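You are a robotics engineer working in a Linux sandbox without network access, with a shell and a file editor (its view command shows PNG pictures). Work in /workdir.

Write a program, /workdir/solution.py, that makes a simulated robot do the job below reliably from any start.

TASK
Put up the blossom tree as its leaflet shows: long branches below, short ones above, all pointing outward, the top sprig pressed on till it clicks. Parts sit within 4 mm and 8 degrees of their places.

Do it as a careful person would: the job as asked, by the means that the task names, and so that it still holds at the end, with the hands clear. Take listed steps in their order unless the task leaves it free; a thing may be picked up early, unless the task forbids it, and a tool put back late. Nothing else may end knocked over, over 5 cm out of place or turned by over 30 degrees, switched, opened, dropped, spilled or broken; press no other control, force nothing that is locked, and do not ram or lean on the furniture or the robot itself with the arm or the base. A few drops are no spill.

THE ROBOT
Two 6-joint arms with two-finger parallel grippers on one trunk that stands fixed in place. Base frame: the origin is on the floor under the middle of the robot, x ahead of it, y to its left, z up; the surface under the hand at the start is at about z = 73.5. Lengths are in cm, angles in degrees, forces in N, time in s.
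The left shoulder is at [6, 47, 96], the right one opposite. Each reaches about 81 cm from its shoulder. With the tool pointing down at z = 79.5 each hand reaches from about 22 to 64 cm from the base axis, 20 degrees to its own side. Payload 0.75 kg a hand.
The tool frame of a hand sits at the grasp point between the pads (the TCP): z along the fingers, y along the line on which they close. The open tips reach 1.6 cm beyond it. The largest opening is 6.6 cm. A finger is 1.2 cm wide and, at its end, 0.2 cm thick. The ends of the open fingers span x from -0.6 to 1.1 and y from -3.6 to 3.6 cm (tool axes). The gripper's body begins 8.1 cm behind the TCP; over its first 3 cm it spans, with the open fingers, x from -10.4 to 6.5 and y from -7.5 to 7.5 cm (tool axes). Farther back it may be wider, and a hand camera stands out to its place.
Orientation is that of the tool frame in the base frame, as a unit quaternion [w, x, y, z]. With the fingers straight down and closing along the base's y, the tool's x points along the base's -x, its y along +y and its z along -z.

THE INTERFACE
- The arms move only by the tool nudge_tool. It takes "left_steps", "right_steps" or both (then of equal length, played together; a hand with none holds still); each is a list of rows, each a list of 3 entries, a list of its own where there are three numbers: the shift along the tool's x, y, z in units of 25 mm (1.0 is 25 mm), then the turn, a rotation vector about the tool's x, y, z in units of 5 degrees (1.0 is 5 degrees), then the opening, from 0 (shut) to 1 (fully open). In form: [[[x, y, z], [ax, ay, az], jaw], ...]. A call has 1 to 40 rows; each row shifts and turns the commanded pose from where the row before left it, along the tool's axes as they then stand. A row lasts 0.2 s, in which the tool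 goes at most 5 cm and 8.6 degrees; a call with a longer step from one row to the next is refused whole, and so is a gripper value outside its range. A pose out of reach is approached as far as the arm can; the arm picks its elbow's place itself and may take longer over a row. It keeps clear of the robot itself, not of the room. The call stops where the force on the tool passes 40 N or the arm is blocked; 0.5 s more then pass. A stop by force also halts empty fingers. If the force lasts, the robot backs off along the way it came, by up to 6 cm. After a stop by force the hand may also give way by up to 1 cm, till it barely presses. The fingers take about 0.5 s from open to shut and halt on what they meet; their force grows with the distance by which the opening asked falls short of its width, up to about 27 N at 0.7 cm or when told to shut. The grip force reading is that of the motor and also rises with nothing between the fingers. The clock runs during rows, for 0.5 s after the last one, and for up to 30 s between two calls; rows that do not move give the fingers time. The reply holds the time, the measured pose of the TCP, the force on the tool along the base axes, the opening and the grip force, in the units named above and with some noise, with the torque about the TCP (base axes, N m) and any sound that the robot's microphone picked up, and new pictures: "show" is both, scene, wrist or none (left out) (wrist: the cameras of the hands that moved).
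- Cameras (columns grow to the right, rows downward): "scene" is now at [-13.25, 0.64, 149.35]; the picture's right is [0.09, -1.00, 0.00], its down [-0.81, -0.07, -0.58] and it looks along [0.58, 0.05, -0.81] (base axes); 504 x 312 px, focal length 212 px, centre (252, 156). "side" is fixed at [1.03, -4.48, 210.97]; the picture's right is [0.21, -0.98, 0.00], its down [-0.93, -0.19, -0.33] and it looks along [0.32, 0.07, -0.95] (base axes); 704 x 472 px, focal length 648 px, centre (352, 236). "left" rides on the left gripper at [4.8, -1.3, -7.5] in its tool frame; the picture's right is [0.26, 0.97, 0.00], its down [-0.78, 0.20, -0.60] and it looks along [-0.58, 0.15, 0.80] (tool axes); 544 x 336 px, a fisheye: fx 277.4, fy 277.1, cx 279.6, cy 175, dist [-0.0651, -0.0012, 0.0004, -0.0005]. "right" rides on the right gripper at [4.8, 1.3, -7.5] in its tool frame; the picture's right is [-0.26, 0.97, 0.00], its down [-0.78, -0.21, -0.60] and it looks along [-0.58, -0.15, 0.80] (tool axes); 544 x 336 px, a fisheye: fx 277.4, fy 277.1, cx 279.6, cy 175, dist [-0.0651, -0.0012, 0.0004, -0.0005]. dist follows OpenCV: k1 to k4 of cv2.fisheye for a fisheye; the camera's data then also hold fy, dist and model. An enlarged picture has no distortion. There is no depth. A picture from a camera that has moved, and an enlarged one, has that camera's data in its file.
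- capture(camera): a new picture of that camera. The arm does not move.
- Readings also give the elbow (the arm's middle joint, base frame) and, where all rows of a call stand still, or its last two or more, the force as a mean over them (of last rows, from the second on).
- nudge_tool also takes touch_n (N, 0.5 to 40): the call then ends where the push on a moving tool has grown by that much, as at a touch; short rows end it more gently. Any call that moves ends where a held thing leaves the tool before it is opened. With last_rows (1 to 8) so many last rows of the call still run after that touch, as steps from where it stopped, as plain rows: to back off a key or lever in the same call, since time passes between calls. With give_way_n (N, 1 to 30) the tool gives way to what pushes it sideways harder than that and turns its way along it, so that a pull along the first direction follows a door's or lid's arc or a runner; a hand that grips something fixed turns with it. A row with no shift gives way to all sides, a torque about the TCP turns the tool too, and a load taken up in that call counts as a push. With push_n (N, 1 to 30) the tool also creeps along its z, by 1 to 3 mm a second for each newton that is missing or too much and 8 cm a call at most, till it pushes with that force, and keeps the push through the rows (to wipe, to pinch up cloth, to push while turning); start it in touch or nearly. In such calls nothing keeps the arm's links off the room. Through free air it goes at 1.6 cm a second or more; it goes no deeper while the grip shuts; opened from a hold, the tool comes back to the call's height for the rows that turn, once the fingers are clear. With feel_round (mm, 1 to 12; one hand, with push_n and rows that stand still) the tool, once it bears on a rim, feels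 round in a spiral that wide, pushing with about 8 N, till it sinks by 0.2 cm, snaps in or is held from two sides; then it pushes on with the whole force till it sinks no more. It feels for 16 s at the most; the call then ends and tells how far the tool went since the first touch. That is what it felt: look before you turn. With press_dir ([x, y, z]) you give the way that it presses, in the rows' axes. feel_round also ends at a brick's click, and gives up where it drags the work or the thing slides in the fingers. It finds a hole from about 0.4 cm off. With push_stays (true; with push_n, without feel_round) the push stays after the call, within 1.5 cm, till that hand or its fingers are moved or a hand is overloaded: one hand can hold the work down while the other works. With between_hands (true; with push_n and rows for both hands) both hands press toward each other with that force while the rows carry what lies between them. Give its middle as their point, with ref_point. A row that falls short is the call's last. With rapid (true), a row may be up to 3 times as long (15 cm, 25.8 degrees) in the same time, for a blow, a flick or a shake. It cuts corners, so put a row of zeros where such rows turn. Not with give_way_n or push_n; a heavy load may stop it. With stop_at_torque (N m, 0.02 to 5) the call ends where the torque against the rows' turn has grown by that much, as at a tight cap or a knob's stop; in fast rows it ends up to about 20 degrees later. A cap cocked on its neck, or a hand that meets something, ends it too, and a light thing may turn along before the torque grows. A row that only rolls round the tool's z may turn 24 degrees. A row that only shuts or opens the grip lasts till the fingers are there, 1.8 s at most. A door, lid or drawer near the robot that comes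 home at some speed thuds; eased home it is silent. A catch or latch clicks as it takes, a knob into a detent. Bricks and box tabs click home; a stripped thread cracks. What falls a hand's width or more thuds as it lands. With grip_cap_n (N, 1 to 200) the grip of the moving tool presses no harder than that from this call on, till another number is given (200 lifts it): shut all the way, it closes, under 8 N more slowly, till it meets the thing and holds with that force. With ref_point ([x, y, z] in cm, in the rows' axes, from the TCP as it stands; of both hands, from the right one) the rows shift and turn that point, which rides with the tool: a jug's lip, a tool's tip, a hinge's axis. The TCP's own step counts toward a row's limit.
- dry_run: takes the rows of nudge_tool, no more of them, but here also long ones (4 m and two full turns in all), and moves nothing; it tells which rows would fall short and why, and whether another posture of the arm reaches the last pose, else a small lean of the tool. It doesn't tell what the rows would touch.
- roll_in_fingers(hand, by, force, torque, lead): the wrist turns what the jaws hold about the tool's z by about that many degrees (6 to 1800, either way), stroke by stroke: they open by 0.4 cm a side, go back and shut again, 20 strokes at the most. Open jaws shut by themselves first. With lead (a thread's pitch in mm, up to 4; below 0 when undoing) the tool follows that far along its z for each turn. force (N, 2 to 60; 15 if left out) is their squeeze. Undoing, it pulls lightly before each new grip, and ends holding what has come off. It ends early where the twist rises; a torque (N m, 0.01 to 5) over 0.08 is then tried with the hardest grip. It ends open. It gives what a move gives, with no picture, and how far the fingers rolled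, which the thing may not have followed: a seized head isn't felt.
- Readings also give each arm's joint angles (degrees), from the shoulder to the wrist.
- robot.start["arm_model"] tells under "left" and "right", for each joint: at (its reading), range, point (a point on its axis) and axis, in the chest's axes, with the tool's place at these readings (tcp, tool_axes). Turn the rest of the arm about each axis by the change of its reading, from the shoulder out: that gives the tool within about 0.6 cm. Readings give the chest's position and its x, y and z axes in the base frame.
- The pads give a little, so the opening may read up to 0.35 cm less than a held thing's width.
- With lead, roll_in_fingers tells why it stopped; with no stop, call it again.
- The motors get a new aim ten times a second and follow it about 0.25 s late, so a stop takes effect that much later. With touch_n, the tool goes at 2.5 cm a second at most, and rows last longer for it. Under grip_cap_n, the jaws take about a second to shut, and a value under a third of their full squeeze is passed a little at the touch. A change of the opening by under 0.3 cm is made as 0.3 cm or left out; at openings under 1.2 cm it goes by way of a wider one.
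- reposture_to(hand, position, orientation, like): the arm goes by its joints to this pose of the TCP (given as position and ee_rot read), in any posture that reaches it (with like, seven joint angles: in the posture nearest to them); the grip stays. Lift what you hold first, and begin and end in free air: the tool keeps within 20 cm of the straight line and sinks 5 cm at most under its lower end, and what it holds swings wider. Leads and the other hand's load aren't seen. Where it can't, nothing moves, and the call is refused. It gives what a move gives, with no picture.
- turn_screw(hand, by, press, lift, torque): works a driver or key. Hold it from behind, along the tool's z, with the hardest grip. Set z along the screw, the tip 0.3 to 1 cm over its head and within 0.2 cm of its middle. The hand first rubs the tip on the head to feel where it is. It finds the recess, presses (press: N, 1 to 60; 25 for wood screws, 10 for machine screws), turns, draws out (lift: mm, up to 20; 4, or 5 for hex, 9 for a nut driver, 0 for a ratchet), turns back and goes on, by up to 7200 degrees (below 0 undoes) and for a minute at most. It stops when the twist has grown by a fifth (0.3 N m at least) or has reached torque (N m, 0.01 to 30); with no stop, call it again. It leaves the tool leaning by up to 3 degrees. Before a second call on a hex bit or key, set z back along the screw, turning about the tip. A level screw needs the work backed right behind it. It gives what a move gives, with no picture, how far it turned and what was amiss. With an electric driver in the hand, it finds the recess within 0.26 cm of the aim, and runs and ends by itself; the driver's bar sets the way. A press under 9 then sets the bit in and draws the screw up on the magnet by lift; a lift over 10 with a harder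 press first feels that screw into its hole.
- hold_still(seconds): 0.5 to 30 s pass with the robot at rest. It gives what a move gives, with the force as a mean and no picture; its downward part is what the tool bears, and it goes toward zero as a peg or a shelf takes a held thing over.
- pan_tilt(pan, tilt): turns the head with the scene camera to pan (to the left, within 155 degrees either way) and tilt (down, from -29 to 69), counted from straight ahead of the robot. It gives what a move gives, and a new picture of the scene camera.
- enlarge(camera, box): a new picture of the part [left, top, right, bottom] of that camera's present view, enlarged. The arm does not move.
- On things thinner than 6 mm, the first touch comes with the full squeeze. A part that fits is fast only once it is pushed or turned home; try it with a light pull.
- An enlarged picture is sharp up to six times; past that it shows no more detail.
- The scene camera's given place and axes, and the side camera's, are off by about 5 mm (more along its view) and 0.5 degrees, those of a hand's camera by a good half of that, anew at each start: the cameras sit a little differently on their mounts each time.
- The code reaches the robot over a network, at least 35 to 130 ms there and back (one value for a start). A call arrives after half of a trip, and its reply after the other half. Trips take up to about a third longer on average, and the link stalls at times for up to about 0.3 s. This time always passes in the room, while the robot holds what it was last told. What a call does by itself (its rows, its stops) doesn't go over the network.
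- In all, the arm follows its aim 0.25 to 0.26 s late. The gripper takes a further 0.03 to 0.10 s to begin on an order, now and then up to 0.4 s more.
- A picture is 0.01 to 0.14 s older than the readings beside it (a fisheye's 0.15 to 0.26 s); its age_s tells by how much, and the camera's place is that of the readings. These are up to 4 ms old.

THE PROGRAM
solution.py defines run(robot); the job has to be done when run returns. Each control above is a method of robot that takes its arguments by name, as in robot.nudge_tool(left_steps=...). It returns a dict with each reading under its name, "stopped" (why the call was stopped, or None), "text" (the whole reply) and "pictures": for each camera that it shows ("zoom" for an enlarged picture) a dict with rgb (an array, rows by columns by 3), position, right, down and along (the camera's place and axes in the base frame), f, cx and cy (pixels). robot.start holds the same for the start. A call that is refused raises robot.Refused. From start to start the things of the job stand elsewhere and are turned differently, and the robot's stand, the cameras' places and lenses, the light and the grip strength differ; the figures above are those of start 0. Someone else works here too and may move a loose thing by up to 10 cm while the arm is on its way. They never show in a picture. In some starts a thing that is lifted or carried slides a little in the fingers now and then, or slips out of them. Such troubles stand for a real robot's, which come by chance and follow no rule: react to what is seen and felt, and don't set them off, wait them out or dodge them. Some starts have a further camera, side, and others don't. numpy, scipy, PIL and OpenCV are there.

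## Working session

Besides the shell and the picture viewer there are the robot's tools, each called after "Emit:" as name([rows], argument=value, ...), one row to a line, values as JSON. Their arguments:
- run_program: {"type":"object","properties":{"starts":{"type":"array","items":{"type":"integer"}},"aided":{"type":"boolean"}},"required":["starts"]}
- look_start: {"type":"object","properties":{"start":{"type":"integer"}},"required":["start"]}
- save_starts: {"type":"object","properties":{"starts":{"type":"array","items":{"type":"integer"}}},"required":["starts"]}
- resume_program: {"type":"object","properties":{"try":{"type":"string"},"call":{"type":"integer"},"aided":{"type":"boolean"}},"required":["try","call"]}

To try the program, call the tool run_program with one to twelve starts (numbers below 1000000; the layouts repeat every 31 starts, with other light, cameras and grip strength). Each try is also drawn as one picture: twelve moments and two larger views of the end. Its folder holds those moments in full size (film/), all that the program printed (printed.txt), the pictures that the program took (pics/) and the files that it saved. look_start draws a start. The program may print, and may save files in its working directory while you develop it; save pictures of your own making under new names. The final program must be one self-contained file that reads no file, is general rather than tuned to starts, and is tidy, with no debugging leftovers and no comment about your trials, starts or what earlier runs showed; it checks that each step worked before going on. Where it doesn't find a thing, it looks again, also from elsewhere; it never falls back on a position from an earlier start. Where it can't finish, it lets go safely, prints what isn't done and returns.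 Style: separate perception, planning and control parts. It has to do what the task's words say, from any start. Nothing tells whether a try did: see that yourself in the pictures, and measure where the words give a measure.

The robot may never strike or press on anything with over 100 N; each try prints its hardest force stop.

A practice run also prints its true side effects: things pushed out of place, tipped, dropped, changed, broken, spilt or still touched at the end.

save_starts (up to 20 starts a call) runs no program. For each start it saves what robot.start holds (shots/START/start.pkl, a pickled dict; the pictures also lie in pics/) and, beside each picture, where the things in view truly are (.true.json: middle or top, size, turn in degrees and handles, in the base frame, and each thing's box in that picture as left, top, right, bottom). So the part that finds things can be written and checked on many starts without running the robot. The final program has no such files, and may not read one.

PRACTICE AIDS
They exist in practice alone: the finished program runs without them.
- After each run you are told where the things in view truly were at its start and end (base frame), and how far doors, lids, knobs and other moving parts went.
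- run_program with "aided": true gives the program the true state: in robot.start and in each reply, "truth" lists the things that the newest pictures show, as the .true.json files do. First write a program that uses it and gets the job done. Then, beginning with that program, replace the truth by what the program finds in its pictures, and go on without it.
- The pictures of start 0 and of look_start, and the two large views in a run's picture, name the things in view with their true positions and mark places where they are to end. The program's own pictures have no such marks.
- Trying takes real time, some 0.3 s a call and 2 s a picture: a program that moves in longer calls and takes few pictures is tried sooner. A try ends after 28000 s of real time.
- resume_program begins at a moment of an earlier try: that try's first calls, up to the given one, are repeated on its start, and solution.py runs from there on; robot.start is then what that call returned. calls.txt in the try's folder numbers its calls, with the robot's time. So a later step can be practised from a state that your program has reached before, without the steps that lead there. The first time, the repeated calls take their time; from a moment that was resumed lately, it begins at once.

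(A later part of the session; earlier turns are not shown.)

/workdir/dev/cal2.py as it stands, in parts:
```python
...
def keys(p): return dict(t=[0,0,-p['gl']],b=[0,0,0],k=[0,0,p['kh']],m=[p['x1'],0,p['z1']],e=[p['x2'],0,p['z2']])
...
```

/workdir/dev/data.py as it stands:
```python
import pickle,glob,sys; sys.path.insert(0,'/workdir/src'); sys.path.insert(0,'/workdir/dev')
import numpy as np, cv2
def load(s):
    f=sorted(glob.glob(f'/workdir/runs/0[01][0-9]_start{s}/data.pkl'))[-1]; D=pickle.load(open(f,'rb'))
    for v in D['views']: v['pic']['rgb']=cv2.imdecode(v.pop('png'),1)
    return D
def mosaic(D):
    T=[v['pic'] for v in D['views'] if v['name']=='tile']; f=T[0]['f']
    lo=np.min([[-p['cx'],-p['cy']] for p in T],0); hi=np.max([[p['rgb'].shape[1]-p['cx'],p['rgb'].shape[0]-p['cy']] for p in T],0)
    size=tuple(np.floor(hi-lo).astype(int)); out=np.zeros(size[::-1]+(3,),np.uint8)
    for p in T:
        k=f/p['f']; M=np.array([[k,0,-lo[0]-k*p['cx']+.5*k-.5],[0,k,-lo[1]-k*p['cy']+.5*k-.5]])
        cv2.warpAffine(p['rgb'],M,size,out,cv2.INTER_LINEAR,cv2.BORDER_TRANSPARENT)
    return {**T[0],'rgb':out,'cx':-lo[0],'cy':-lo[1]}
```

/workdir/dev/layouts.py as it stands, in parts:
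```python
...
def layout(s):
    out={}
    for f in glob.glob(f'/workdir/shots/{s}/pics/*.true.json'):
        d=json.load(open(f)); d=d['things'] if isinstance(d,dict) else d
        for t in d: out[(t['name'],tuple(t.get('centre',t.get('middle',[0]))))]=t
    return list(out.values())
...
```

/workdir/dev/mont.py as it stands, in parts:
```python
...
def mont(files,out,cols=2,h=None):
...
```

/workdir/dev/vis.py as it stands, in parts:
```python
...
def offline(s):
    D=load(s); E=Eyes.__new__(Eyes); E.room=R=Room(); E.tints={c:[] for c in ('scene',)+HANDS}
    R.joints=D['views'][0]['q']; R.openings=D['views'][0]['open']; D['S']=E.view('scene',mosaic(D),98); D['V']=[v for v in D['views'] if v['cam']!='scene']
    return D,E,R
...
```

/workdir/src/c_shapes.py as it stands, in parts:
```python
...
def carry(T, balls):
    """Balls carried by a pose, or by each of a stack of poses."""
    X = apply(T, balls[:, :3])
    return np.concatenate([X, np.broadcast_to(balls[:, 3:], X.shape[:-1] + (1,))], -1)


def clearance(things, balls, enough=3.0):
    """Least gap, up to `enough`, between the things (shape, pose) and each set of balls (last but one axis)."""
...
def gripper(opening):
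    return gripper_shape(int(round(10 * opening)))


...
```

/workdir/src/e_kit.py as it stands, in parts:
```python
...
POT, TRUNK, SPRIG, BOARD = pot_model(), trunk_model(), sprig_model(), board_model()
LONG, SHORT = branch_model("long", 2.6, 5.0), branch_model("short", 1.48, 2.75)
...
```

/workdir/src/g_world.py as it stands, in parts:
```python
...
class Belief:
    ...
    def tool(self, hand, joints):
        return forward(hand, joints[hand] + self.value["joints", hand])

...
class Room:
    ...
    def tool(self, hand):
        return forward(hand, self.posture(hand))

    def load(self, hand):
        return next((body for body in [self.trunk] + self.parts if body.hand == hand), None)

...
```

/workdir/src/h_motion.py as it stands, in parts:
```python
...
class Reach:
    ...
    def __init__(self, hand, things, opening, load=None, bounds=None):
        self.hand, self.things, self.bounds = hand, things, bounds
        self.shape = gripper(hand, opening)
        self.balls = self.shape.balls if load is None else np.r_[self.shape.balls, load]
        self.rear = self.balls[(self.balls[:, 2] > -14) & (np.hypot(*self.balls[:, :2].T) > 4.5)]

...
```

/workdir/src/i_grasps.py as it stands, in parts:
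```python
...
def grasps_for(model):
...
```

```bash
cd /workdir; cat src/i_grasps.py src/k_control.py; cat dev/collect1.py; cat dev/vis.py; ls dev runs
```

```text
from h_motion import *
from e_kit import *

PLAY = 1.3


class Grasps:
    """All the ways to hold one kind of part: tool poses in the part's frame, with width, site and drawback."""

    def __init__(self, model, sites):
        rows = []
        for site, (point, axis, width, step, depths, drawback) in enumerate(sites):
            base = frame(point, axis, [1, 0, 0.01])
            for azimuth in np.arange(0, 180 if step else 1, step or 1):
                for lean in range(0, 360, 15):
                    for depth in depths:
                        G = base @ turn(2, azimuth) @ turn(1, lean) @ shift(z=depth - 1.6)
                        cost = drawback + 0.8 * (depths[0] - depth)
                        rows += [(G, width, site, cost), (G @ turn(2, 180), width, site, cost)]
        self.model = model
        self.tool, self.width, self.site, self.cost = (np.array(column) for column in zip(*rows))
        self.point = np.array([site[0] for site in sites], float)[self.site]
        gaps = np.array([self.own_gap(G, width) for G, width in zip(self.tool, self.width)])
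        self.cost = self.cost + 2 * np.maximum(0.45 - gaps, 0)
        for name in ("tool", "width", "site", "cost", "point"):
            setattr(self, name, getattr(self, name)[gaps > 0.1])

    def own_gap(self, G, width):
        """How far the part stays from the hand that comes up to it and shuts, where it is not to be touched."""
        part = carry(inv(G), self.model.shape.balls)
        shut = gripper("left", width + 0.5).distance(part[:, :3]) - part[:, 3]
        coming = np.concatenate([part + [0, 0, back, 0] for back in (0, 1.5, 3)])
        return min(shut.min() + 0.25, (gripper("left", width + PLAY).distance(coming[:, :3]) - coming[:, 3]).min())


@lru_cache(maxsize=None)
def grasps_for(model):
    peg = ([0, 0, -1.3], UP, 0.8, 90, (0.6,), 0.3)
    knob = ([0, 0, 1.3], UP, 1.4, 0, (0.8, 0.4), 0.0)
    sites = {"long": [knob, peg, ([1.7, 0, 1.73], [1, 0, 0.09], 1.04, 15, (0.6,), 0.7), ([3.0, 0, 1.94], [1, 0, 0.33], 0.97, 30, (0.6,), 1.5)],
             "short": [knob, peg, ([1.65, 0, 1.9], [1, 0, 0.45], 1.0, 15, (0.6,), 0.9)],
             "sprig": [([0, 0, 1.2], UP, 2.1, 10, (0.9, 0.6), 0.0)],
             "trunk": [([0, 0, 14.6], UP, 2.15, 15, (0.9,), 0.0), ([0, 0, 8.6], UP, 2.7, 15, (1.0,), 0.3), ([0, 0, 1.3], UP, 1.6, 90, (0.9,), 1.0)]}
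    return Grasps(model, sites[model.name])
from h_motion import *

FRICTION_BAND = np.radians([0.28, 0.5, 0.38, 0.25, 0.25, 0.2])
STIFFNESS = np.array([70.0, 500.0, 400.0, 22.0, 70.0, 12.0]) * 100


class Arm:
    """Drives one arm in joint space, allowing for the sag and friction of its soft joints."""

    def __init__(self, robot, hand, offset):
        self.robot, self.hand, self.offset = robot, hand, offset
        self.take(robot.start)
        self.aim, self.asked = self.read.copy(), min(self.opening, FULL_OPENING)
        self.sag = np.radians([0, -0.6, -0.4, 0, 0, 0])
        self.adrift = True

    def take(self, reply):
        """Keep a reply's readings; the joint readings are refined by the finer reading of the position."""
        hand = self.hand
        q = np.radians(np.delete(reply[hand + "_joint angles"], 2))
        tcp = forward(hand, q)[:3, 3]
        J = jacobian(hand, q, tcp)[:3]
        self.read = q + J.T @ np.linalg.solve(J @ J.T + 400 * np.eye(3), reply[hand + "_position"] - tcp)
        self.opening, self.force = reply[hand + "_grip_width"], np.array(reply[hand + "_ft_force"])
        self.reply = reply

    @property
    def q(self):
        return self.read + self.offset()

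    @property
    def tool(self):
        return forward(self.hand, self.q)

    def rows(self, aims, pace):
        """Rows of the robot's steps that lead the command through these joint angles."""
        rows, last = [], self.aim
        for aim in aims:
            count = 1 + int(np.abs(aim - last).max() / np.radians(11 * min(pace, 1)))
            while True:
                T = forward(self.hand, np.linspace(last, aim, count + 1))
                step = inv(T[:-1]) @ T[1:]
                turns = np.degrees(rotvec(step[:, :3, :3]))
                excess = max(np.linalg.norm(step[:, :3, 3], axis=1).max() / 4.0, np.linalg.norm(turns, axis=1).max() / 8.4) / pace
                if excess <= 1:
                    break
                count = max(count + 1, int(count * excess))
            rows += [[(s[:3, 3] / 2.5).tolist(), (w / 5).tolist(), self.asked / FULL_OPENING] for s, w in zip(step, turns)]
            last = aim
        return rows

    def command(self, aims, pace=1.0, rest=0, **options):
        before = self.read
        rows = self.rows(list(aims) + [aims[-1]] * rest, pace)
        for first in range(0, len(rows), 40):
            self.take(self.robot.nudge_tool(**{self.hand + "_steps": rows[first:first + 40]}, **options))
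            if self.reply["stopped"]:
                self.aim, self.adrift = self.read.copy(), True
                raise Setback(f"the {self.hand} arm stopped: {self.reply['stopped']}")
        self.aim = np.array(aims[-1])
        return self.read - before

    def follow(self, path, pace=1.0, rest=1, learn=True, corners=False):
        """Go through joint waypoints, the first being where the arm is; each joint is led by its friction."""
        path = np.array(path) - self.offset()
        steps = np.diff(path, axis=0)
        ahead = path[np.minimum(np.arange(len(steps)) + (1 if corners else 3), len(steps))] - path[:-1]
        ahead[-1] = path[-1] - path[max(len(path) - (2 if corners else 4), 0)]
        sense = np.clip(ahead / np.radians(0.06), -1, 1)
        aims = list(path[1:] + self.sag + sense * FRICTION_BAND)
        if corners:
            aims = [aim for aim in aims for _ in range(2)][:-1]
        moved = self.command(aims, pace, rest)
        if learn:
            sliding = (np.abs(moved) > np.radians(0.3)) & (np.abs(sense[-1]) == 1)
            self.sag = np.where(sliding, self.aim - self.read - sense[-1] * FRICTION_BAND, self.sag)

    def settle(self, goal, point=(0, 0, 0), tolerance=0.07, tries=6):
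        """Correct the joints one by one until a point of the tool is where the goal pose has it."""
        for _ in range(tries):
            far, angle = apart(self.tool, goal, point)
            if far < tolerance and angle < 12 * tolerance:
                break
            at = apply(self.tool, point)
            weight = np.array([1, 1, 1, 5, 5, 5.0])
            J = jacobian(self.hand, self.q, at) * weight[:, None]
            error = np.r_[apply(goal, point) - at, rotvec(goal[:3, :3] @ self.tool[:3, :3].T)] * weight
            step = np.linalg.solve(J.T @ J + np.diag([30, 60, 40, 0.5, 2, 0.5]), J.T @ error)
            step[np.abs(step) * np.linalg.norm(J, axis=0) < 0.2 * tolerance] = 0
            sense, lead = np.sign(step), self.aim - self.read - self.sag
            lead = np.where(sense * lead > FRICTION_BAND, lead, sense * FRICTION_BAND)
            moved = self.command([self.read + self.sag + lead + step], rest=1)
            sliding = (moved * sense > np.radians(0.08))
            self.sag = np.where(sliding, self.aim - self.read - sense * FRICTION_BAND, self.sag)
        return apart(self.tool, goal, point)[0]

    def grip(self, opening, rest=2):
        self.asked = min(opening, FULL_OPENING)
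        self.command([self.aim], rest=rest)

    def anchor(self, q=None):
        """Make the robot's command agree with ours again; only in free air."""
        self.aim = self.aim if q is None else q - self.offset() + self.sag
        T, angles = forward(self.hand, self.aim), np.degrees(self.aim).tolist()
        quaternion = np.roll(Rotation.from_matrix(T[:3, :3]).as_quat(), 1)
        self.take(self.robot.reposture_to(hand=self.hand, position=T[:3, 3].tolist(), orientation=quaternion.tolist(),
                                          like=angles[:2] + [0.0] + angles[2:]))
        self.adrift = False
import sys,os; sys.path.insert(0,'/workdir/dev'); sys.path.insert(0,'/workdir/src')
import numpy as np, pickle, time
from k_control import *
def fish(p,X):
    r=np.hypot(X[...,0],X[...,1]); th=np.arctan2(r,X[...,2]); k=p['dist']
    s=th*(1+k[0]*th**2+k[1]*th**4)/np.maximum(r,1e-9)
    return np.stack([p['cx']+p['f']*X[...,0]*s,p['cy']+p['fy']*X[...,1]*s],-1)
def run(robot):
    np.set_printoptions(precision=2,suppress=True,linewidth=160)
    t0=time.time(); D=[]; A={h:Arm(robot,h,lambda:np.zeros(6)) for h in HANDS}
    LOG=[]; orig=Arm.command
    def cmd(self,aims,pace=1.0,rest=0,**o):
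        b=(self.aim.copy(),self.read.copy()); out=orig(self,aims,pace,rest,**o); LOG.append((self.hand,len(aims),b[0],b[1],self.aim.copy(),self.read.copy(),self.reply['time_s'])); return out
    Arm.command=cmd
    def keep(r,cam,name,**k):
        z=dict(r['pictures']['zoom']); rgb=z.pop('rgb'); f=f'v{len(D):03d}.npy'; 
        D.append(dict(cam=cam,name=name,pic=z,png=cv2.imencode('.png',rgb)[1],q={h:A[h].read.copy() for h in HANDS},open={h:A[h].opening for h in HANDS},**k))
    park={h:inverse(h,frame([30,46*SIDE[h],110],[.2,0,-1],[-1,0,0]))[0] for h in HANDS}
    for h in HANDS:
        A[h].anchor(); A[h].follow([A[h].q,nearest_posture(h,shift(z=max(0,108-A[h].tool[2,3]))@A[h].tool,A[h].q),park[h]],corners=True)
    r=robot.pan_tilt(pan=-3,tilt=50); sc=r['pictures']['scene']; truth=r['truth']
    if isinstance(truth,dict): truth=truth['things']
    C=pose(np.c_[sc['right'],sc['down'],sc['along']],sc['position'])
    X=apply(inv(C),grid([22,82],[-48,40],[74,84])); uv=X[:,:2]/X[:,2:]*sc['f']+[sc['cx'],sc['cy']]; lo=np.maximum(uv.min(0),0).astype(int); hi=np.minimum(uv.max(0),[504,312]).astype(int)
    n=np.ceil((hi-lo)/[104,64]).astype(int)
    for x in np.linspace(lo[0],hi[0]-105,n[0]).astype(int):
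        for y in np.linspace(lo[1],hi[1]-65,n[1]).astype(int):
            keep(robot.enlarge(camera='scene',box=[int(x),int(y),int(x+105),int(y+65)]),'scene','tile')
    things=[(Shape([block([0,0,0],[200,200,5])]),shift(50,0,69.4))]; T=[]
    for t in truth:
        c=np.array(t['centre']); nm=t['name']
        if 'board' in nm: things.append((Shape([block([20,0,0],[10,22,27])]),pose(None,c)))
        elif 'leaflet' in nm: pass
        elif 'pot' in nm: things.append((Shape([block([0,0,0],[6,6,3])]),pose(spin(2,np.radians(t['yaw'])),c))); T.append(t)
        elif 'trunk' in nm: things.append((Shape([ball([0,0,0],9)]),pose(None,c))); T.append(t)
        else: things.append((Shape([ball([0,0,0],5.5)]),pose(None,c))); T.append(t)
    acc=[]
    for h in HANDS:
        a=A[h]; o=OTHER[h]; th=things+[(gripper(o,6.6),A[o].tool)]
        R=Reach(h,th,6.6)
        mine=[t for t in T if t['centre'][1]*SIDE[h]>-1 or 'pot' in t['name'] or 'trunk' in t['name']]
        mine.sort(key=lambda t:-t['centre'][1]*SIDE[h])
        for t in mine:
            c=np.array(t['centre']); used=[]; big='trunk' in t['name'] or 'pot' in t['name']; stand=t['tilt']<5 and 'branch' in t['name']
            for k in range(4 if stand else 2 if 'pot' in t['name'] else 3):
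                pts=c+RANDOM.normal(size=(8,3))*[3,3,0]+[0,0,2]; pts+=c+[0,0,1]-pts.mean(0)
                for q in R.viewpoints(a.q,pts,things[:1],used,distance=(22,30) if big else (18,25),rise=(20,85)):
                    path=R.route(a.q,q)
                    if path: break
                else: print('no view',t['name']); continue
                a.follow(path,corners=True,rest=2)
                if np.abs(a.q-q).max()>.1: print('posture off',np.degrees(a.q-q),np.degrees(q),np.degrees(path[0]))
                if k==0 and len(acc)<30 and 'long' not in t['name']:
                    goal=forward(h,q); e0=apart(a.tool,goal)[0]; ts=a.reply['time_s']; e1=a.settle(goal); acc.append([e0,e1,apart(a.tool,goal)[1],a.reply['time_s']-ts])
                Cm=a.tool@camera_mount(h); used.append(unit(Cm[:3,3]-c)); xc=apply(inv(Cm),c); rad=11 if big else 8.5
                ring=apply(frame(xc,xc,[1,0,0]),np.c_[np.cos(np.arange(8)*np.pi/4),np.sin(np.arange(8)*np.pi/4),np.zeros(8)]*rad)
                uv=fish(robot.start['pictures'][h],ring); box=np.r_[np.maximum(uv.min(0),0),np.minimum(uv.max(0),[544,336])].astype(int).tolist()
                r=robot.enlarge(camera=h,box=box); a.take(r) if h+'_position' in r else None
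                keep(r,h,t['name'],centre=c,box=box)
        p=R.route(a.q,park[h]); a.follow(p,corners=True)
    pickle.dump(dict(views=D,log=LOG,truth=truth,scene={k:v for k,v in sc.items()}),open('data.pkl','wb'))
    print(len(D),'views',round(time.time()-t0),'s wall',round(time.process_time()),'cpu')
import sys
from data import *
from j_eyes import *
from mont import mont
import time
np.set_printoptions(precision=2,suppress=True,linewidth=170)
CENTRE={'long':[5.3,0,2.35],'short':[2.95,-.3,2.2],'sprig':[0,0,3.6],'trunk':[0,0,8.35],'pot':[0,0,2.7]}
PAL=np.array([[30,70,130],[160,160,160],[0,230,255],[80,230,80],[20,120,60],[200,80,20],[120,180,255],[190,220,235],[60,20,90],[40,40,40],[255,255,255],[255,0,255]],np.float32)
def classes(v): return np.einsum('khw,kc->hwc',v.chance/v.chance.sum(0),PAL).astype(np.uint8)
def draw(v,T,model,im=None,col=(255,0,255),balls=False):
    if im is None: im=v.smooth[:,:,::-1].astype(np.uint8).copy()
    X=model.outline(inv(T)[:3,3],3/v.scale)[0]; Y=apply(T,X); Y=Y[Y[:,2]>3]
    for u in v.pixel(Y): cv2.circle(im,(int(round(u[0])),int(round(u[1]))),0,col,-1)
    for p in model.shape.pieces:
        if p[3]=='bloom' and balls:
            c=apply(T,p[0][:3,3])
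            if c[2]>3: cv2.circle(im,v.pixel(c).round().astype(int).tolist(),int(p[2]*v.f/c[2]),col,1)
    return im
def offline(s):
    D=load(s); E=Eyes.__new__(Eyes); E.room=R=Room(); E.tints={c:[] for c in ('scene',)+HANDS}
    R.joints=D['views'][0]['q']; R.openings=D['views'][0]['open']; D['S']=E.view('scene',mosaic(D),98); D['V']=[v for v in D['views'] if v['cam']!='scene']
    return D,E,R
def mk(E,v):
    E.room.joints=v['q']; return E.view(v['cam'],v['pic'],norm(v['pic']['position']-v['centre']))
def judge(truth,m,T):
    tr=min([x for x in truth if m.name in x['name'] or m.name in('long','short','sprig') and ('branch' in x['name'] or 'sprig' in x['name'])],key=lambda t:norm(apply(T,CENTRE[m.name])-t['centre']))
    e=norm(apply(T,CENTRE[m.name])-tr['centre']); per=dict(pot=4,sprig=2).get(m.name,1)
    ok=m.name in tr['name'] and abs(tilt_of(T)-tr['tilt'])<10 and abs(wrap(per*np.radians(yaw_of(T)-tr['yaw'])))<.2*per and e<2
    return ok,f"{m.name} {apply(T,CENTRE[m.name])} e{e:.1f} {tilt_of(T):.0f},{yaw_of(T):.0f}|{tr['name'][:5]} {tr['tilt']},{tr['yaw']}"
dev:
P.json
__pycache__
armdata0.pkl
balls.py
base.py
branch_fit.pkl
cal1.py
cal2.py
cal3.py
cal4.py
carve.py
carve2.py
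carved.pkl
colfit.py
collect1.py
colours.py
data.py
e_kit_param.py
feas.py
fit0.pkl
labels.pkl
labels2.pkl
layouts.py
mont.py
obs_big.pkl
pfit.py
pfit2.py
pix.pkl
py
s1.py
s2.py
s3.py
s4.py
s5.py
s6.py
s7.py
shape0.py
trunk_fit.pkl
v0.pkl
v0c.pkl
v1.pkl
vis.py

runs:
002_start0
003_start0
004_start0
005_start1
006_start2
006_start3
006_start4
007_start2
007_start3
008_start13
009_start1
009_start10
009_start12
009_start16
009_start17
009_start19
009_start4
009_start7
```

View /workdir/start0/pics/000_scene.png

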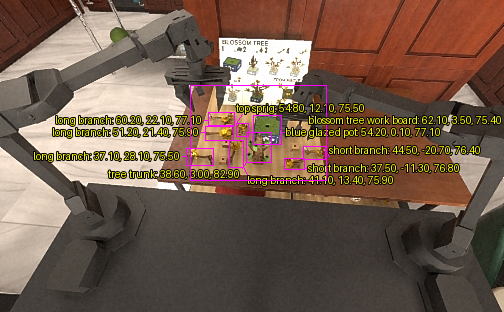

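View /workdir/start0/pics/000_side.png

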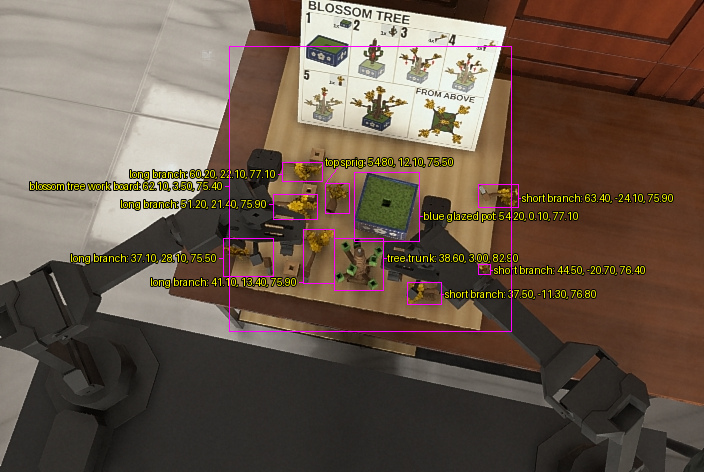

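```bash
cd /workdir; cat dev/layouts.py; cat dev/feas.py; cat dev/py; cat dev/data.py dev/mont.py; cat dev/s7.py
```

```text
import json,glob,numpy as np
def layout(s):
    out={}
    for f in glob.glob(f'/workdir/shots/{s}/pics/*.true.json'):
        d=json.load(open(f)); d=d['things'] if isinstance(d,dict) else d
        for t in d: out[(t['name'],tuple(t.get('centre',t.get('middle',[0]))))]=t
    return list(out.values())
if __name__=='__main__':
    for s in range(20):
        L=layout(s); print(s,[(t['name'][:6],t['centre'][:2],t.get('yaw')) for t in L if any(k in t['name'] for k in('pot','board','leaflet'))])
from i_grasps import *
from layouts import layout
import time,itertools,sys
np.set_printoptions(precision=2,suppress=True,linewidth=170)
def put_ok(hand,g,T,things,gap=.25):
    tool=T@g.tool; ok=np.zeros(len(tool),bool); qs=np.zeros((len(tool),6))
    q=inverse(hand,tool); q2=inverse(hand,shift(z=3.2)@tool)
    good=in_range(q)&in_range(q2)&(np.abs(q[...,4])>np.radians(10))&(q[...,2]>np.radians(28))&(q2[...,2]>np.radians(28))
    idx=np.flatnonzero(good.any(1)); qq=q[idx,good[idx].argmax(1)]
    for w in np.unique(g.width):
        k=g.width[idx]==w
        if not k.any(): continue
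        R=Reach(hand,things,w+.7); i=idx[k]
        gp=np.minimum(R.tool_gap(tool[i],1),R.arm_gap(qq[k],1)-.5)
        for M in (shift(z=1.5)@tool[i],shift(z=3)@tool[i],tool[i]@shift(z=-2)): gp=np.minimum(gp,R.tool_gap(M,1))
        ok[i]=gp>gap
    return ok
for s in map(int,sys.argv[1:]):
    L=layout(s); pot=[t for t in L if 'pot' in t['name']][0]; b=[t for t in L if t['name'].startswith('blosso')]
    bc=min([t['centre'] for t in b]) if b else [66.3,-8.2]
    Tp=pose(spin(2,np.radians(pot['yaw'])),[*pot['centre'][:2],BOARD_TOP]); Tb=shift(*bc[:2],BOARD_TOP)
    base=[(BOARD.shape,Tb),(Shape([block([20,0,13],[10,21,13.5])]),Tb),(POT.shape,Tp)]
    print('start',s,[round(norm(Tp[:2,3]-SHOULDER[h][:2])) for h in HANDS]); t0=time.time()
    for o in range(4):
        Tt=Tp@turn(2,90*o)@shift(z=2.1); th=base+[(TRUNK.shape,Tt)]; txt=''
        for k,S in enumerate(SOCKETS):
            if k<4 and o: continue
            m=LONG if k<4 else SHORT; g=grasps_for(m); oth=[(LONG.shape,Tt@SOCKETS[j]) for j in range(4) if j!=k]
            a=[put_ok(h,g,Tt@S,th+(oth if k>3 else [])) for h in HANDS]
            txt+=f' {(yaw_of(Tt@S))%360:3.0f}°:'+'/'.join(f'{(x&(g.site==0)).sum()}k{(x&(g.site>1)).sum()}s' for x in a)
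        print('  ',txt)
#!/bin/bash
PYTHONPATH=/workdir/dev:/workdir/src:$PYTHONPATH OMP_NUM_THREADS=1 OPENBLAS_NUM_THREADS=1 exec python "$@"
import pickle,glob,sys; sys.path.insert(0,'/workdir/src'); sys.path.insert(0,'/workdir/dev')
import numpy as np, cv2
def load(s):
    f=sorted(glob.glob(f'/workdir/runs/0[01][0-9]_start{s}/data.pkl'))[-1]; D=pickle.load(open(f,'rb'))
    for v in D['views']: v['pic']['rgb']=cv2.imdecode(v.pop('png'),1)
    return D
def mosaic(D):
    T=[v['pic'] for v in D['views'] if v['name']=='tile']; f=T[0]['f']
    lo=np.min([[-p['cx'],-p['cy']] for p in T],0); hi=np.max([[p['rgb'].shape[1]-p['cx'],p['rgb'].shape[0]-p['cy']] for p in T],0)
    size=tuple(np.floor(hi-lo).astype(int)); out=np.zeros(size[::-1]+(3,),np.uint8)
    for p in T:
        k=f/p['f']; M=np.array([[k,0,-lo[0]-k*p['cx']+.5*k-.5],[0,k,-lo[1]-k*p['cy']+.5*k-.5]])
        cv2.warpAffine(p['rgb'],M,size,out,cv2.INTER_LINEAR,cv2.BORDER_TRANSPARENT)
    return {**T[0],'rgb':out,'cx':-lo[0],'cy':-lo[1]}
import sys, cv2, numpy as np
def mont(files,out,cols=2,h=None):
    ims=[cv2.imread(f) if isinstance(f,str) else f for f in files]
    if h: ims=[cv2.resize(i,(int(i.shape[1]*h/i.shape[0]),h),interpolation=cv2.INTER_AREA if h<i.shape[0] else cv2.INTER_CUBIC) for i in ims]
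    H=max(i.shape[0] for i in ims); W=max(i.shape[1] for i in ims)
    rows=(len(ims)+cols-1)//cols
    M=np.zeros((rows*H,cols*W,3),np.uint8)
    for k,i in enumerate(ims):
        r,c=divmod(k,cols); M[r*H:r*H+i.shape[0],c*W:c*W+i.shape[1]]=i
    cv2.imwrite(out,M)
if __name__=='__main__':
    mont(sys.argv[4:],sys.argv[1],int(sys.argv[2]),int(sys.argv[3]) or None)
from vis import *
for s in map(int,sys.argv[1:]):
    D,E,R=offline(s); S=D['S']; t=time.time(); E.find_board(S); E.find_pot([S]); E.find_trunk([S]); t1=time.time()-t; E.find_parts([S]); t2=time.time()-t
    J=[(b,*judge(D['truth'],b.model,R.place(b))) for b in [R.pot,R.trunk]+R.parts if R.known(b)]
    print('start',s,sum(j[1] for j in J),'of',len(J),round(t1,1),round(t2,1),np.array([b.match for b in R.parts]))
    for b,ok,txt in J:
        if not ok: print('   BAD',txt,getattr(b,'match',''))
    im=None
    for b,_,_ in J: im=draw(S,inv(R.belief.camera(S))@R.place(b),b.model,im)
    cv2.imwrite(f'/tmp/s{s}.png',im)
```

```bash
cd /workdir; cat > /tmp/l.py <<'E'
from layouts import *
import numpy as np
for s in range(20):
    L=layout(s)
    print(s,' | '.join(f"{t['name'].split()[-1][:2] if 'branch' not in t['name'] else t['name'][:1].upper()} {t['centre'][0]:.0f},{t['centre'][1]:.0f},{t['centre'][2]-74.4:.0f} {t.get('tilt',0):.0f}/{t.get('yaw',0):.0f}" for t in L if 'leaflet' not in t['name']))
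E
dev/py /tmp/l.py; cat runs/009_start13/printed.txt 2>/dev/null | head; ls runs/008_start13
```

```text
0 po 54,0,3 0/177 | tr 39,3,8 0/-89 | L 37,28,1 49/93 | L 41,13,2 28/-7 | L 51,21,2 55/-64 | L 60,22,3 137/-81 | S 38,-11,2 51/83 | S 63,-24,2 133/-51 | S 44,-21,2 127/-63 | sp 55,12,1 92/83 | bo 62,4,1 0/-89
1 po 54,-4,3 0/-107 | tr 35,-12,5 54/-85 | L 36,19,4 2/88 | L 45,19,4 2/88 | L 55,18,4 2/88 | L 64,18,4 2/88 | S 64,-22,2 127/143 | S 38,-26,1 38/97 | S 54,-19,2 52/-93 | sp 43,-12,1 92/-108 | bo 61,-2,1 0/-92
2 po 54,2,3 0/-90 | tr 40,-4,8 0/-148 | L 32,27,1 50/105 | L 42,26,1 28/-69 | L 53,22,4 2/90 | L 64,27,1 33/89 | S 38,-18,2 127/77 | S 60,-26,2 133/-84 | S 49,-10,2 127/-117 | sp 44,-21,1 92/-12 | bo 60,2,1 0/-90
3 po 47,2,3 0/-12 | tr 34,4,8 0/-92 | L 38,20,3 137/96 | L 42,24,4 2/88 | L 51,23,4 2/88 | L 56,21,3 137/-99 | S 44,-28,1 127/-137 | S 62,-7,2 127/-3 | S 44,-19,2 127/2 | sp 31,-6,1 92/63 | bo 57,3,1 0/-92
4 po 57,-33,3 0/-120 | tr 43,-8,8 0/-89 | L 37,8,1 58/-99 | L 50,12,4 2/91 | L 59,12,4 2/91 | L 68,12,4 2/91 | S 41,-20,1 44/41 | S 42,-40,1 127/-114 | S 76,-34,2 121/105 | sp 51,-16,1 92/180
5 po 54,-9,3 0/-89 | tr 35,-16,8 0/148 | L 34,11,4 2/91 | L 44,8,2 56/87 | L 54,17,1 28/-100 | L 62,11,4 2/91 | S 61,-30,2 127/-6 | S 42,-28,2 90/-157 | S 41,-39,2 133/-108 | sp 46,-12,1 92/-23 | bo 60,-9,1 0/-89
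6 po 49,-2,3 0/-92 | tr 33,-6,8 0/-128 | L 30,19,4 2/88 | L 39,19,4 2/88 | L 48,18,4 2/88 | L 57,18,4 2/88 | S 42,-25,2 127/70 | S 32,9,2 127/-148 | S 47,-32,2 133/-76 | sp 58,-13,1 92/139 | bo 55,-2,1 0/-92
7 po 49,2,3 0/-176 | tr 32,2,8 0/138 | L 32,18,4 2/87 | L 41,17,4 2/87 | L 50,16,4 2/87 | L 60,16,4 2/87 | S 29,-22,3 36/84 | S 36,-17,2 87/44 | S 47,-36,1 127/-69 | sp 50,-10,1 92/-3 | bo 56,-4,1 0/-93
8 po 49,2,3 0/136 | tr 34,1,8 0/-88 | L 32,21,4 2/92 | L 41,21,4 2/92 | L 50,22,4 2/92 | L 65,8,2 53/-111 | S 36,-19,2 127/13 | S 35,-24,1 38/133 | S 46,-15,2 106/143 | sp 59,-18,1 92/12 | bo 58,2,1 0/-88
9 po 52,5,3 0/95 | tr 32,-2,8 0/-87 | L 29,18,4 2/93 | L 38,19,4 2/93 | L 47,19,4 2/93 | L 58,24,1 51/98 | S 60,-24,2 127/59 | S 37,-33,1 127/-39 | S 57,-12,2 127/44 | sp 40,-11,1 92/-9 | bo 55,-0,1 0/-87
10 po 55,5,3 0/-98 | tr 31,-9,8 0/86 | L 34,7,2 53/-42 | L 40,30,1 28/-98 | L 49,19,4 2/90 | L 58,19,4 2/90 | S 37,-30,1 105/-160 | S 46,-16,3 34/-17 | S 46,-31,1 127/3 | sp 54,-11,1 92/-116 | bo 56,-1,1 0/-90
11 po 54,-10,3 0/-90 | tr 37,-4,8 0/-67 | L 35,10,4 2/90 | L 44,10,4 2/90 | L 53,10,4 2/90 | L 62,10,3 17/-96 | S 33,-29,2 127/-161 | S 38,-24,2 127/-16 | S 57,-31,2 127/49 | sp 64,-27,1 92/3 | bo 60,-10,1 0/-90
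12 po 48,1,3 0/91 | tr 33,-0,8 0/69 | L 34,33,1 53/-149 | L 40,14,4 2/90 | L 49,14,4 2/90 | L 58,14,4 2/90 | S 50,-20,2 87/-46 | S 44,-13,2 127/13 | S 52,-40,1 87/-55 | sp 62,-17,1 92/93 | bo 56,-6,1 0/-90
13 po 60,-7,3 0/-3 | tr 41,-6,8 0/-159 | L 33,20,1 28/-119 | L 42,26,1 42/69 | L 54,7,2 55/97 | L 64,25,1 78/125 | S 37,-25,2 127/86 | S 44,-21,4 1/-88 | S 52,-20,4 1/-88 | sp 38,5,1 92/92 | bo 60,-2,1 0/-88
14 po 51,6,3 0/75 | tr 34,-3,8 0/-8 | L 31,22,2 56/77 | L 40,24,4 2/88 | L 50,23,4 2/88 | L 61,30,1 56/41 | S 34,-19,2 127/125 | S 39,8,2 127/115 | S 50,-36,1 90/17 | sp 52,-15,1 92/-37 | bo 56,3,1 0/-92
15 po 54,-1,3 0/-90 | tr 41,-6,8 0/-4 | L 34,19,4 2/90 | L 44,19,4 2/90 | L 53,19,4 2/90 | L 67,33,1 53/-56 | S 50,-33,0 44/168 | S 41,-34,1 127/100 | S 31,-0,2 85/131 | sp 60,-13,1 92/79 | bo 60,-1,1 0/-90
16 po 61,-15,3 0/-23 | tr 40,-10,8 0/11 | L 36,17,4 2/88 | L 46,21,1 51/103 | L 54,16,4 2/88 | L 55,28,1 53/-36 | S 33,-30,2 141/-29 | S 53,2,2 127/86 | S 37,1,2 127/38 | sp 51,-32,1 104/-26 | bo 61,-4,1 0/-92
17 po 54,-4,3 0/-105 | tr 36,-8,8 0/-13 | L 33,25,1 42/77 | L 36,7,2 53/169 | L 47,26,1 42/103 | L 61,18,4 2/92 | S 42,-34,1 127/-9 | S 52,-27,2 89/-117 | S 53,-22,2 87/147 | sp 47,8,1 92/-99 | bo 60,-2,1 0/-88
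18 po 50,-7,3 0/30 | tr 32,-5,8 0/-89 | L 29,7,2 55/-88 | L 38,15,4 2/91 | L 48,15,4 2/91 | L 60,23,1 58/180 | S 28,-13,2 127/-158 | S 30,-34,1 38/59 | S 49,-30,2 127/-127 | sp 42,-28,1 92/-23 | bo 55,-5,1 0/-89
19 po 64,-15,3 0/75 | tr 53,2,4 99/-65 | L 36,18,1 58/116 | L 43,19,1 57/44 | L 55,12,4 2/92 | L 64,12,4 2/92 | S 36,-29,2 87/128 | S 50,-30,2 127/108 | S 58,-34,2 125/-100 | sp 48,-19,1 92/-148 | bo 62,-8,1 0/-88
calls.txt
data.pkl
film
film.png
pics
printed.txt
solution.py
```

```bash
cd /workdir; sed -i 's/gripper(hand, opening)/gripper(opening)/' src/h_motion.py; sed -i 's/gripper("left", /gripper(/g; /^from e_kit import/d' src/i_grasps.py; sed -i '1s/.*/from g_world import */' src/h_motion.py; head -3 src/h_motion.py src/i_grasps.py; head -30 runs/008_start13/calls.txt | cut -c1-260; cat > /tmp/t.py <<'E'
from i_grasps import *
import time
print(len(gripper(2).balls),len(gripper(2).pieces),[ (len(m.shape.balls),len(m.shape.pieces)) for m in (LONG,SHORT,SPRIG,TRUNK,POT)])
for m in (LONG,SHORT,SPRIG,TRUNK):
    t=time.time(); g=grasps_for(m); print(m.name,np.bincount(g.site),time.time()-t)
g=grasps_for(LONG); t=time.time()
for i in range(10): c=clearance([(gripper(g.width[i]),g.tool[i])],carry(g.tool,gripper(2.3).balls),1.5)
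print((time.time()-t)/10)
import pickle
r=pickle.load(open('/workdir/shots/0/start.pkl','rb')); print(r.keys())
E
dev/py /tmp/t.py
```

```text
==> src/h_motion.py <==
from g_world import *

SAFE_GAP = 2.0

==> src/i_grasps.py <==
from h_motion import *

PLAY = 1.3
1 0.8 s reposture_to
2 4.9 s nudge_tool
3 5.7 s reposture_to
4 8.7 s nudge_tool
5 9.8 s pan_tilt
6 9.9 s enlarge
7 9.9 s enlarge
8 10.0 s enlarge
9 10.0 s enlarge
10 10.1 s enlarge
11 10.1 s enlarge
12 12.7 s nudge_tool
13 13.7 s nudge_tool
14 14.6 s nudge_tool
15 15.6 s nudge_tool
16 16.5 s nudge_tool
17 17.5 s nudge_tool
18 18.4 s nudge_tool
19 18.5 s enlarge
20 21.8 s nudge_tool
21 21.9 s enlarge
22 25.1 s nudge_tool
23 25.1 s enlarge
24 27.3 s nudge_tool
25 28.3 s nudge_tool
26 29.4 s nudge_tool
27 29.4 s enlarge
28 32.6 s nudge_tool
29 32.7 s enlarge
30 37.3 s nudge_tool
157 27 [(37, 16), (29, 12), (27, 12), (171, 29), (314, 2)]
long [ 75  71 224 142] 0.10247635841369629
short [ 74  73 214] 0.0713660717010498
sprig [1366] 0.15334343910217285
trunk [288   4  52] 0.23401641845703125
0.015140390396118164
dict_keys(['stopped', 'text', 'time_s', 'left_position', 'left_ee_rot', 'left_ft_force', 'left_ft_torque', 'left_grip_width', 'left_gripper_force', 'left_joint angles', 'left_elbow', 'right_position', 'right_ee_rot', 'right_ft_force', 'right_ft_torque', 'right_grip_width', 'right_gripper_force', 'right_joint angles', 'right_elbow', 'chest position', 'chest axes', 'head pan, tilt', 'pictures', 'arm_model'])
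```

```bash
cd /workdir; cat > /tmp/t2.py <<'E'
from vis import *
D,E,R=offline(13)
print(D['truth'][:3]); 
V=D['V']; ims=[v['pic']['rgb'][:,:,::-1] for v in V if 'trunk' in v['name']][:2]+[v['pic']['rgb'][:,:,::-1] for v in V if 'sprig' in v['name']][:1]+[v['pic']['rgb'][:,:,::-1] for v in V if 'short' in v['name']][0:7:3]+[v['pic']['rgb'][:,:,::-1] for v in V if 'long' in v['name']][0:7:3]
mont(ims,'/tmp/m.png',3,330)
E
dev/py /tmp/t2.py
```

```text
[{'name': 'blue glazed pot', 'centre': [60.2, -7.2, 77.1], 'size': [11.7, 11.7, 5.4], 'yaw': -3.0, 'tilt': 0, 'foot_top_z': [74.4, 79.8]}, {'name': 'tree trunk', 'centre': [41.0, -5.9, 82.7], 'size': [9.1, 9.1, 16.7], 'yaw': -159.0, 'tilt': 0, 'foot_top_z': [74.4, 91.1]}, {'name': 'long branch', 'centre': [33.1, 19.9, 75.4], 'size': [12.0, 6.3, 8.7], 'yaw': -119.0, 'tilt': 28, 'foot_top_z': [68.4, 82.5]}]
```

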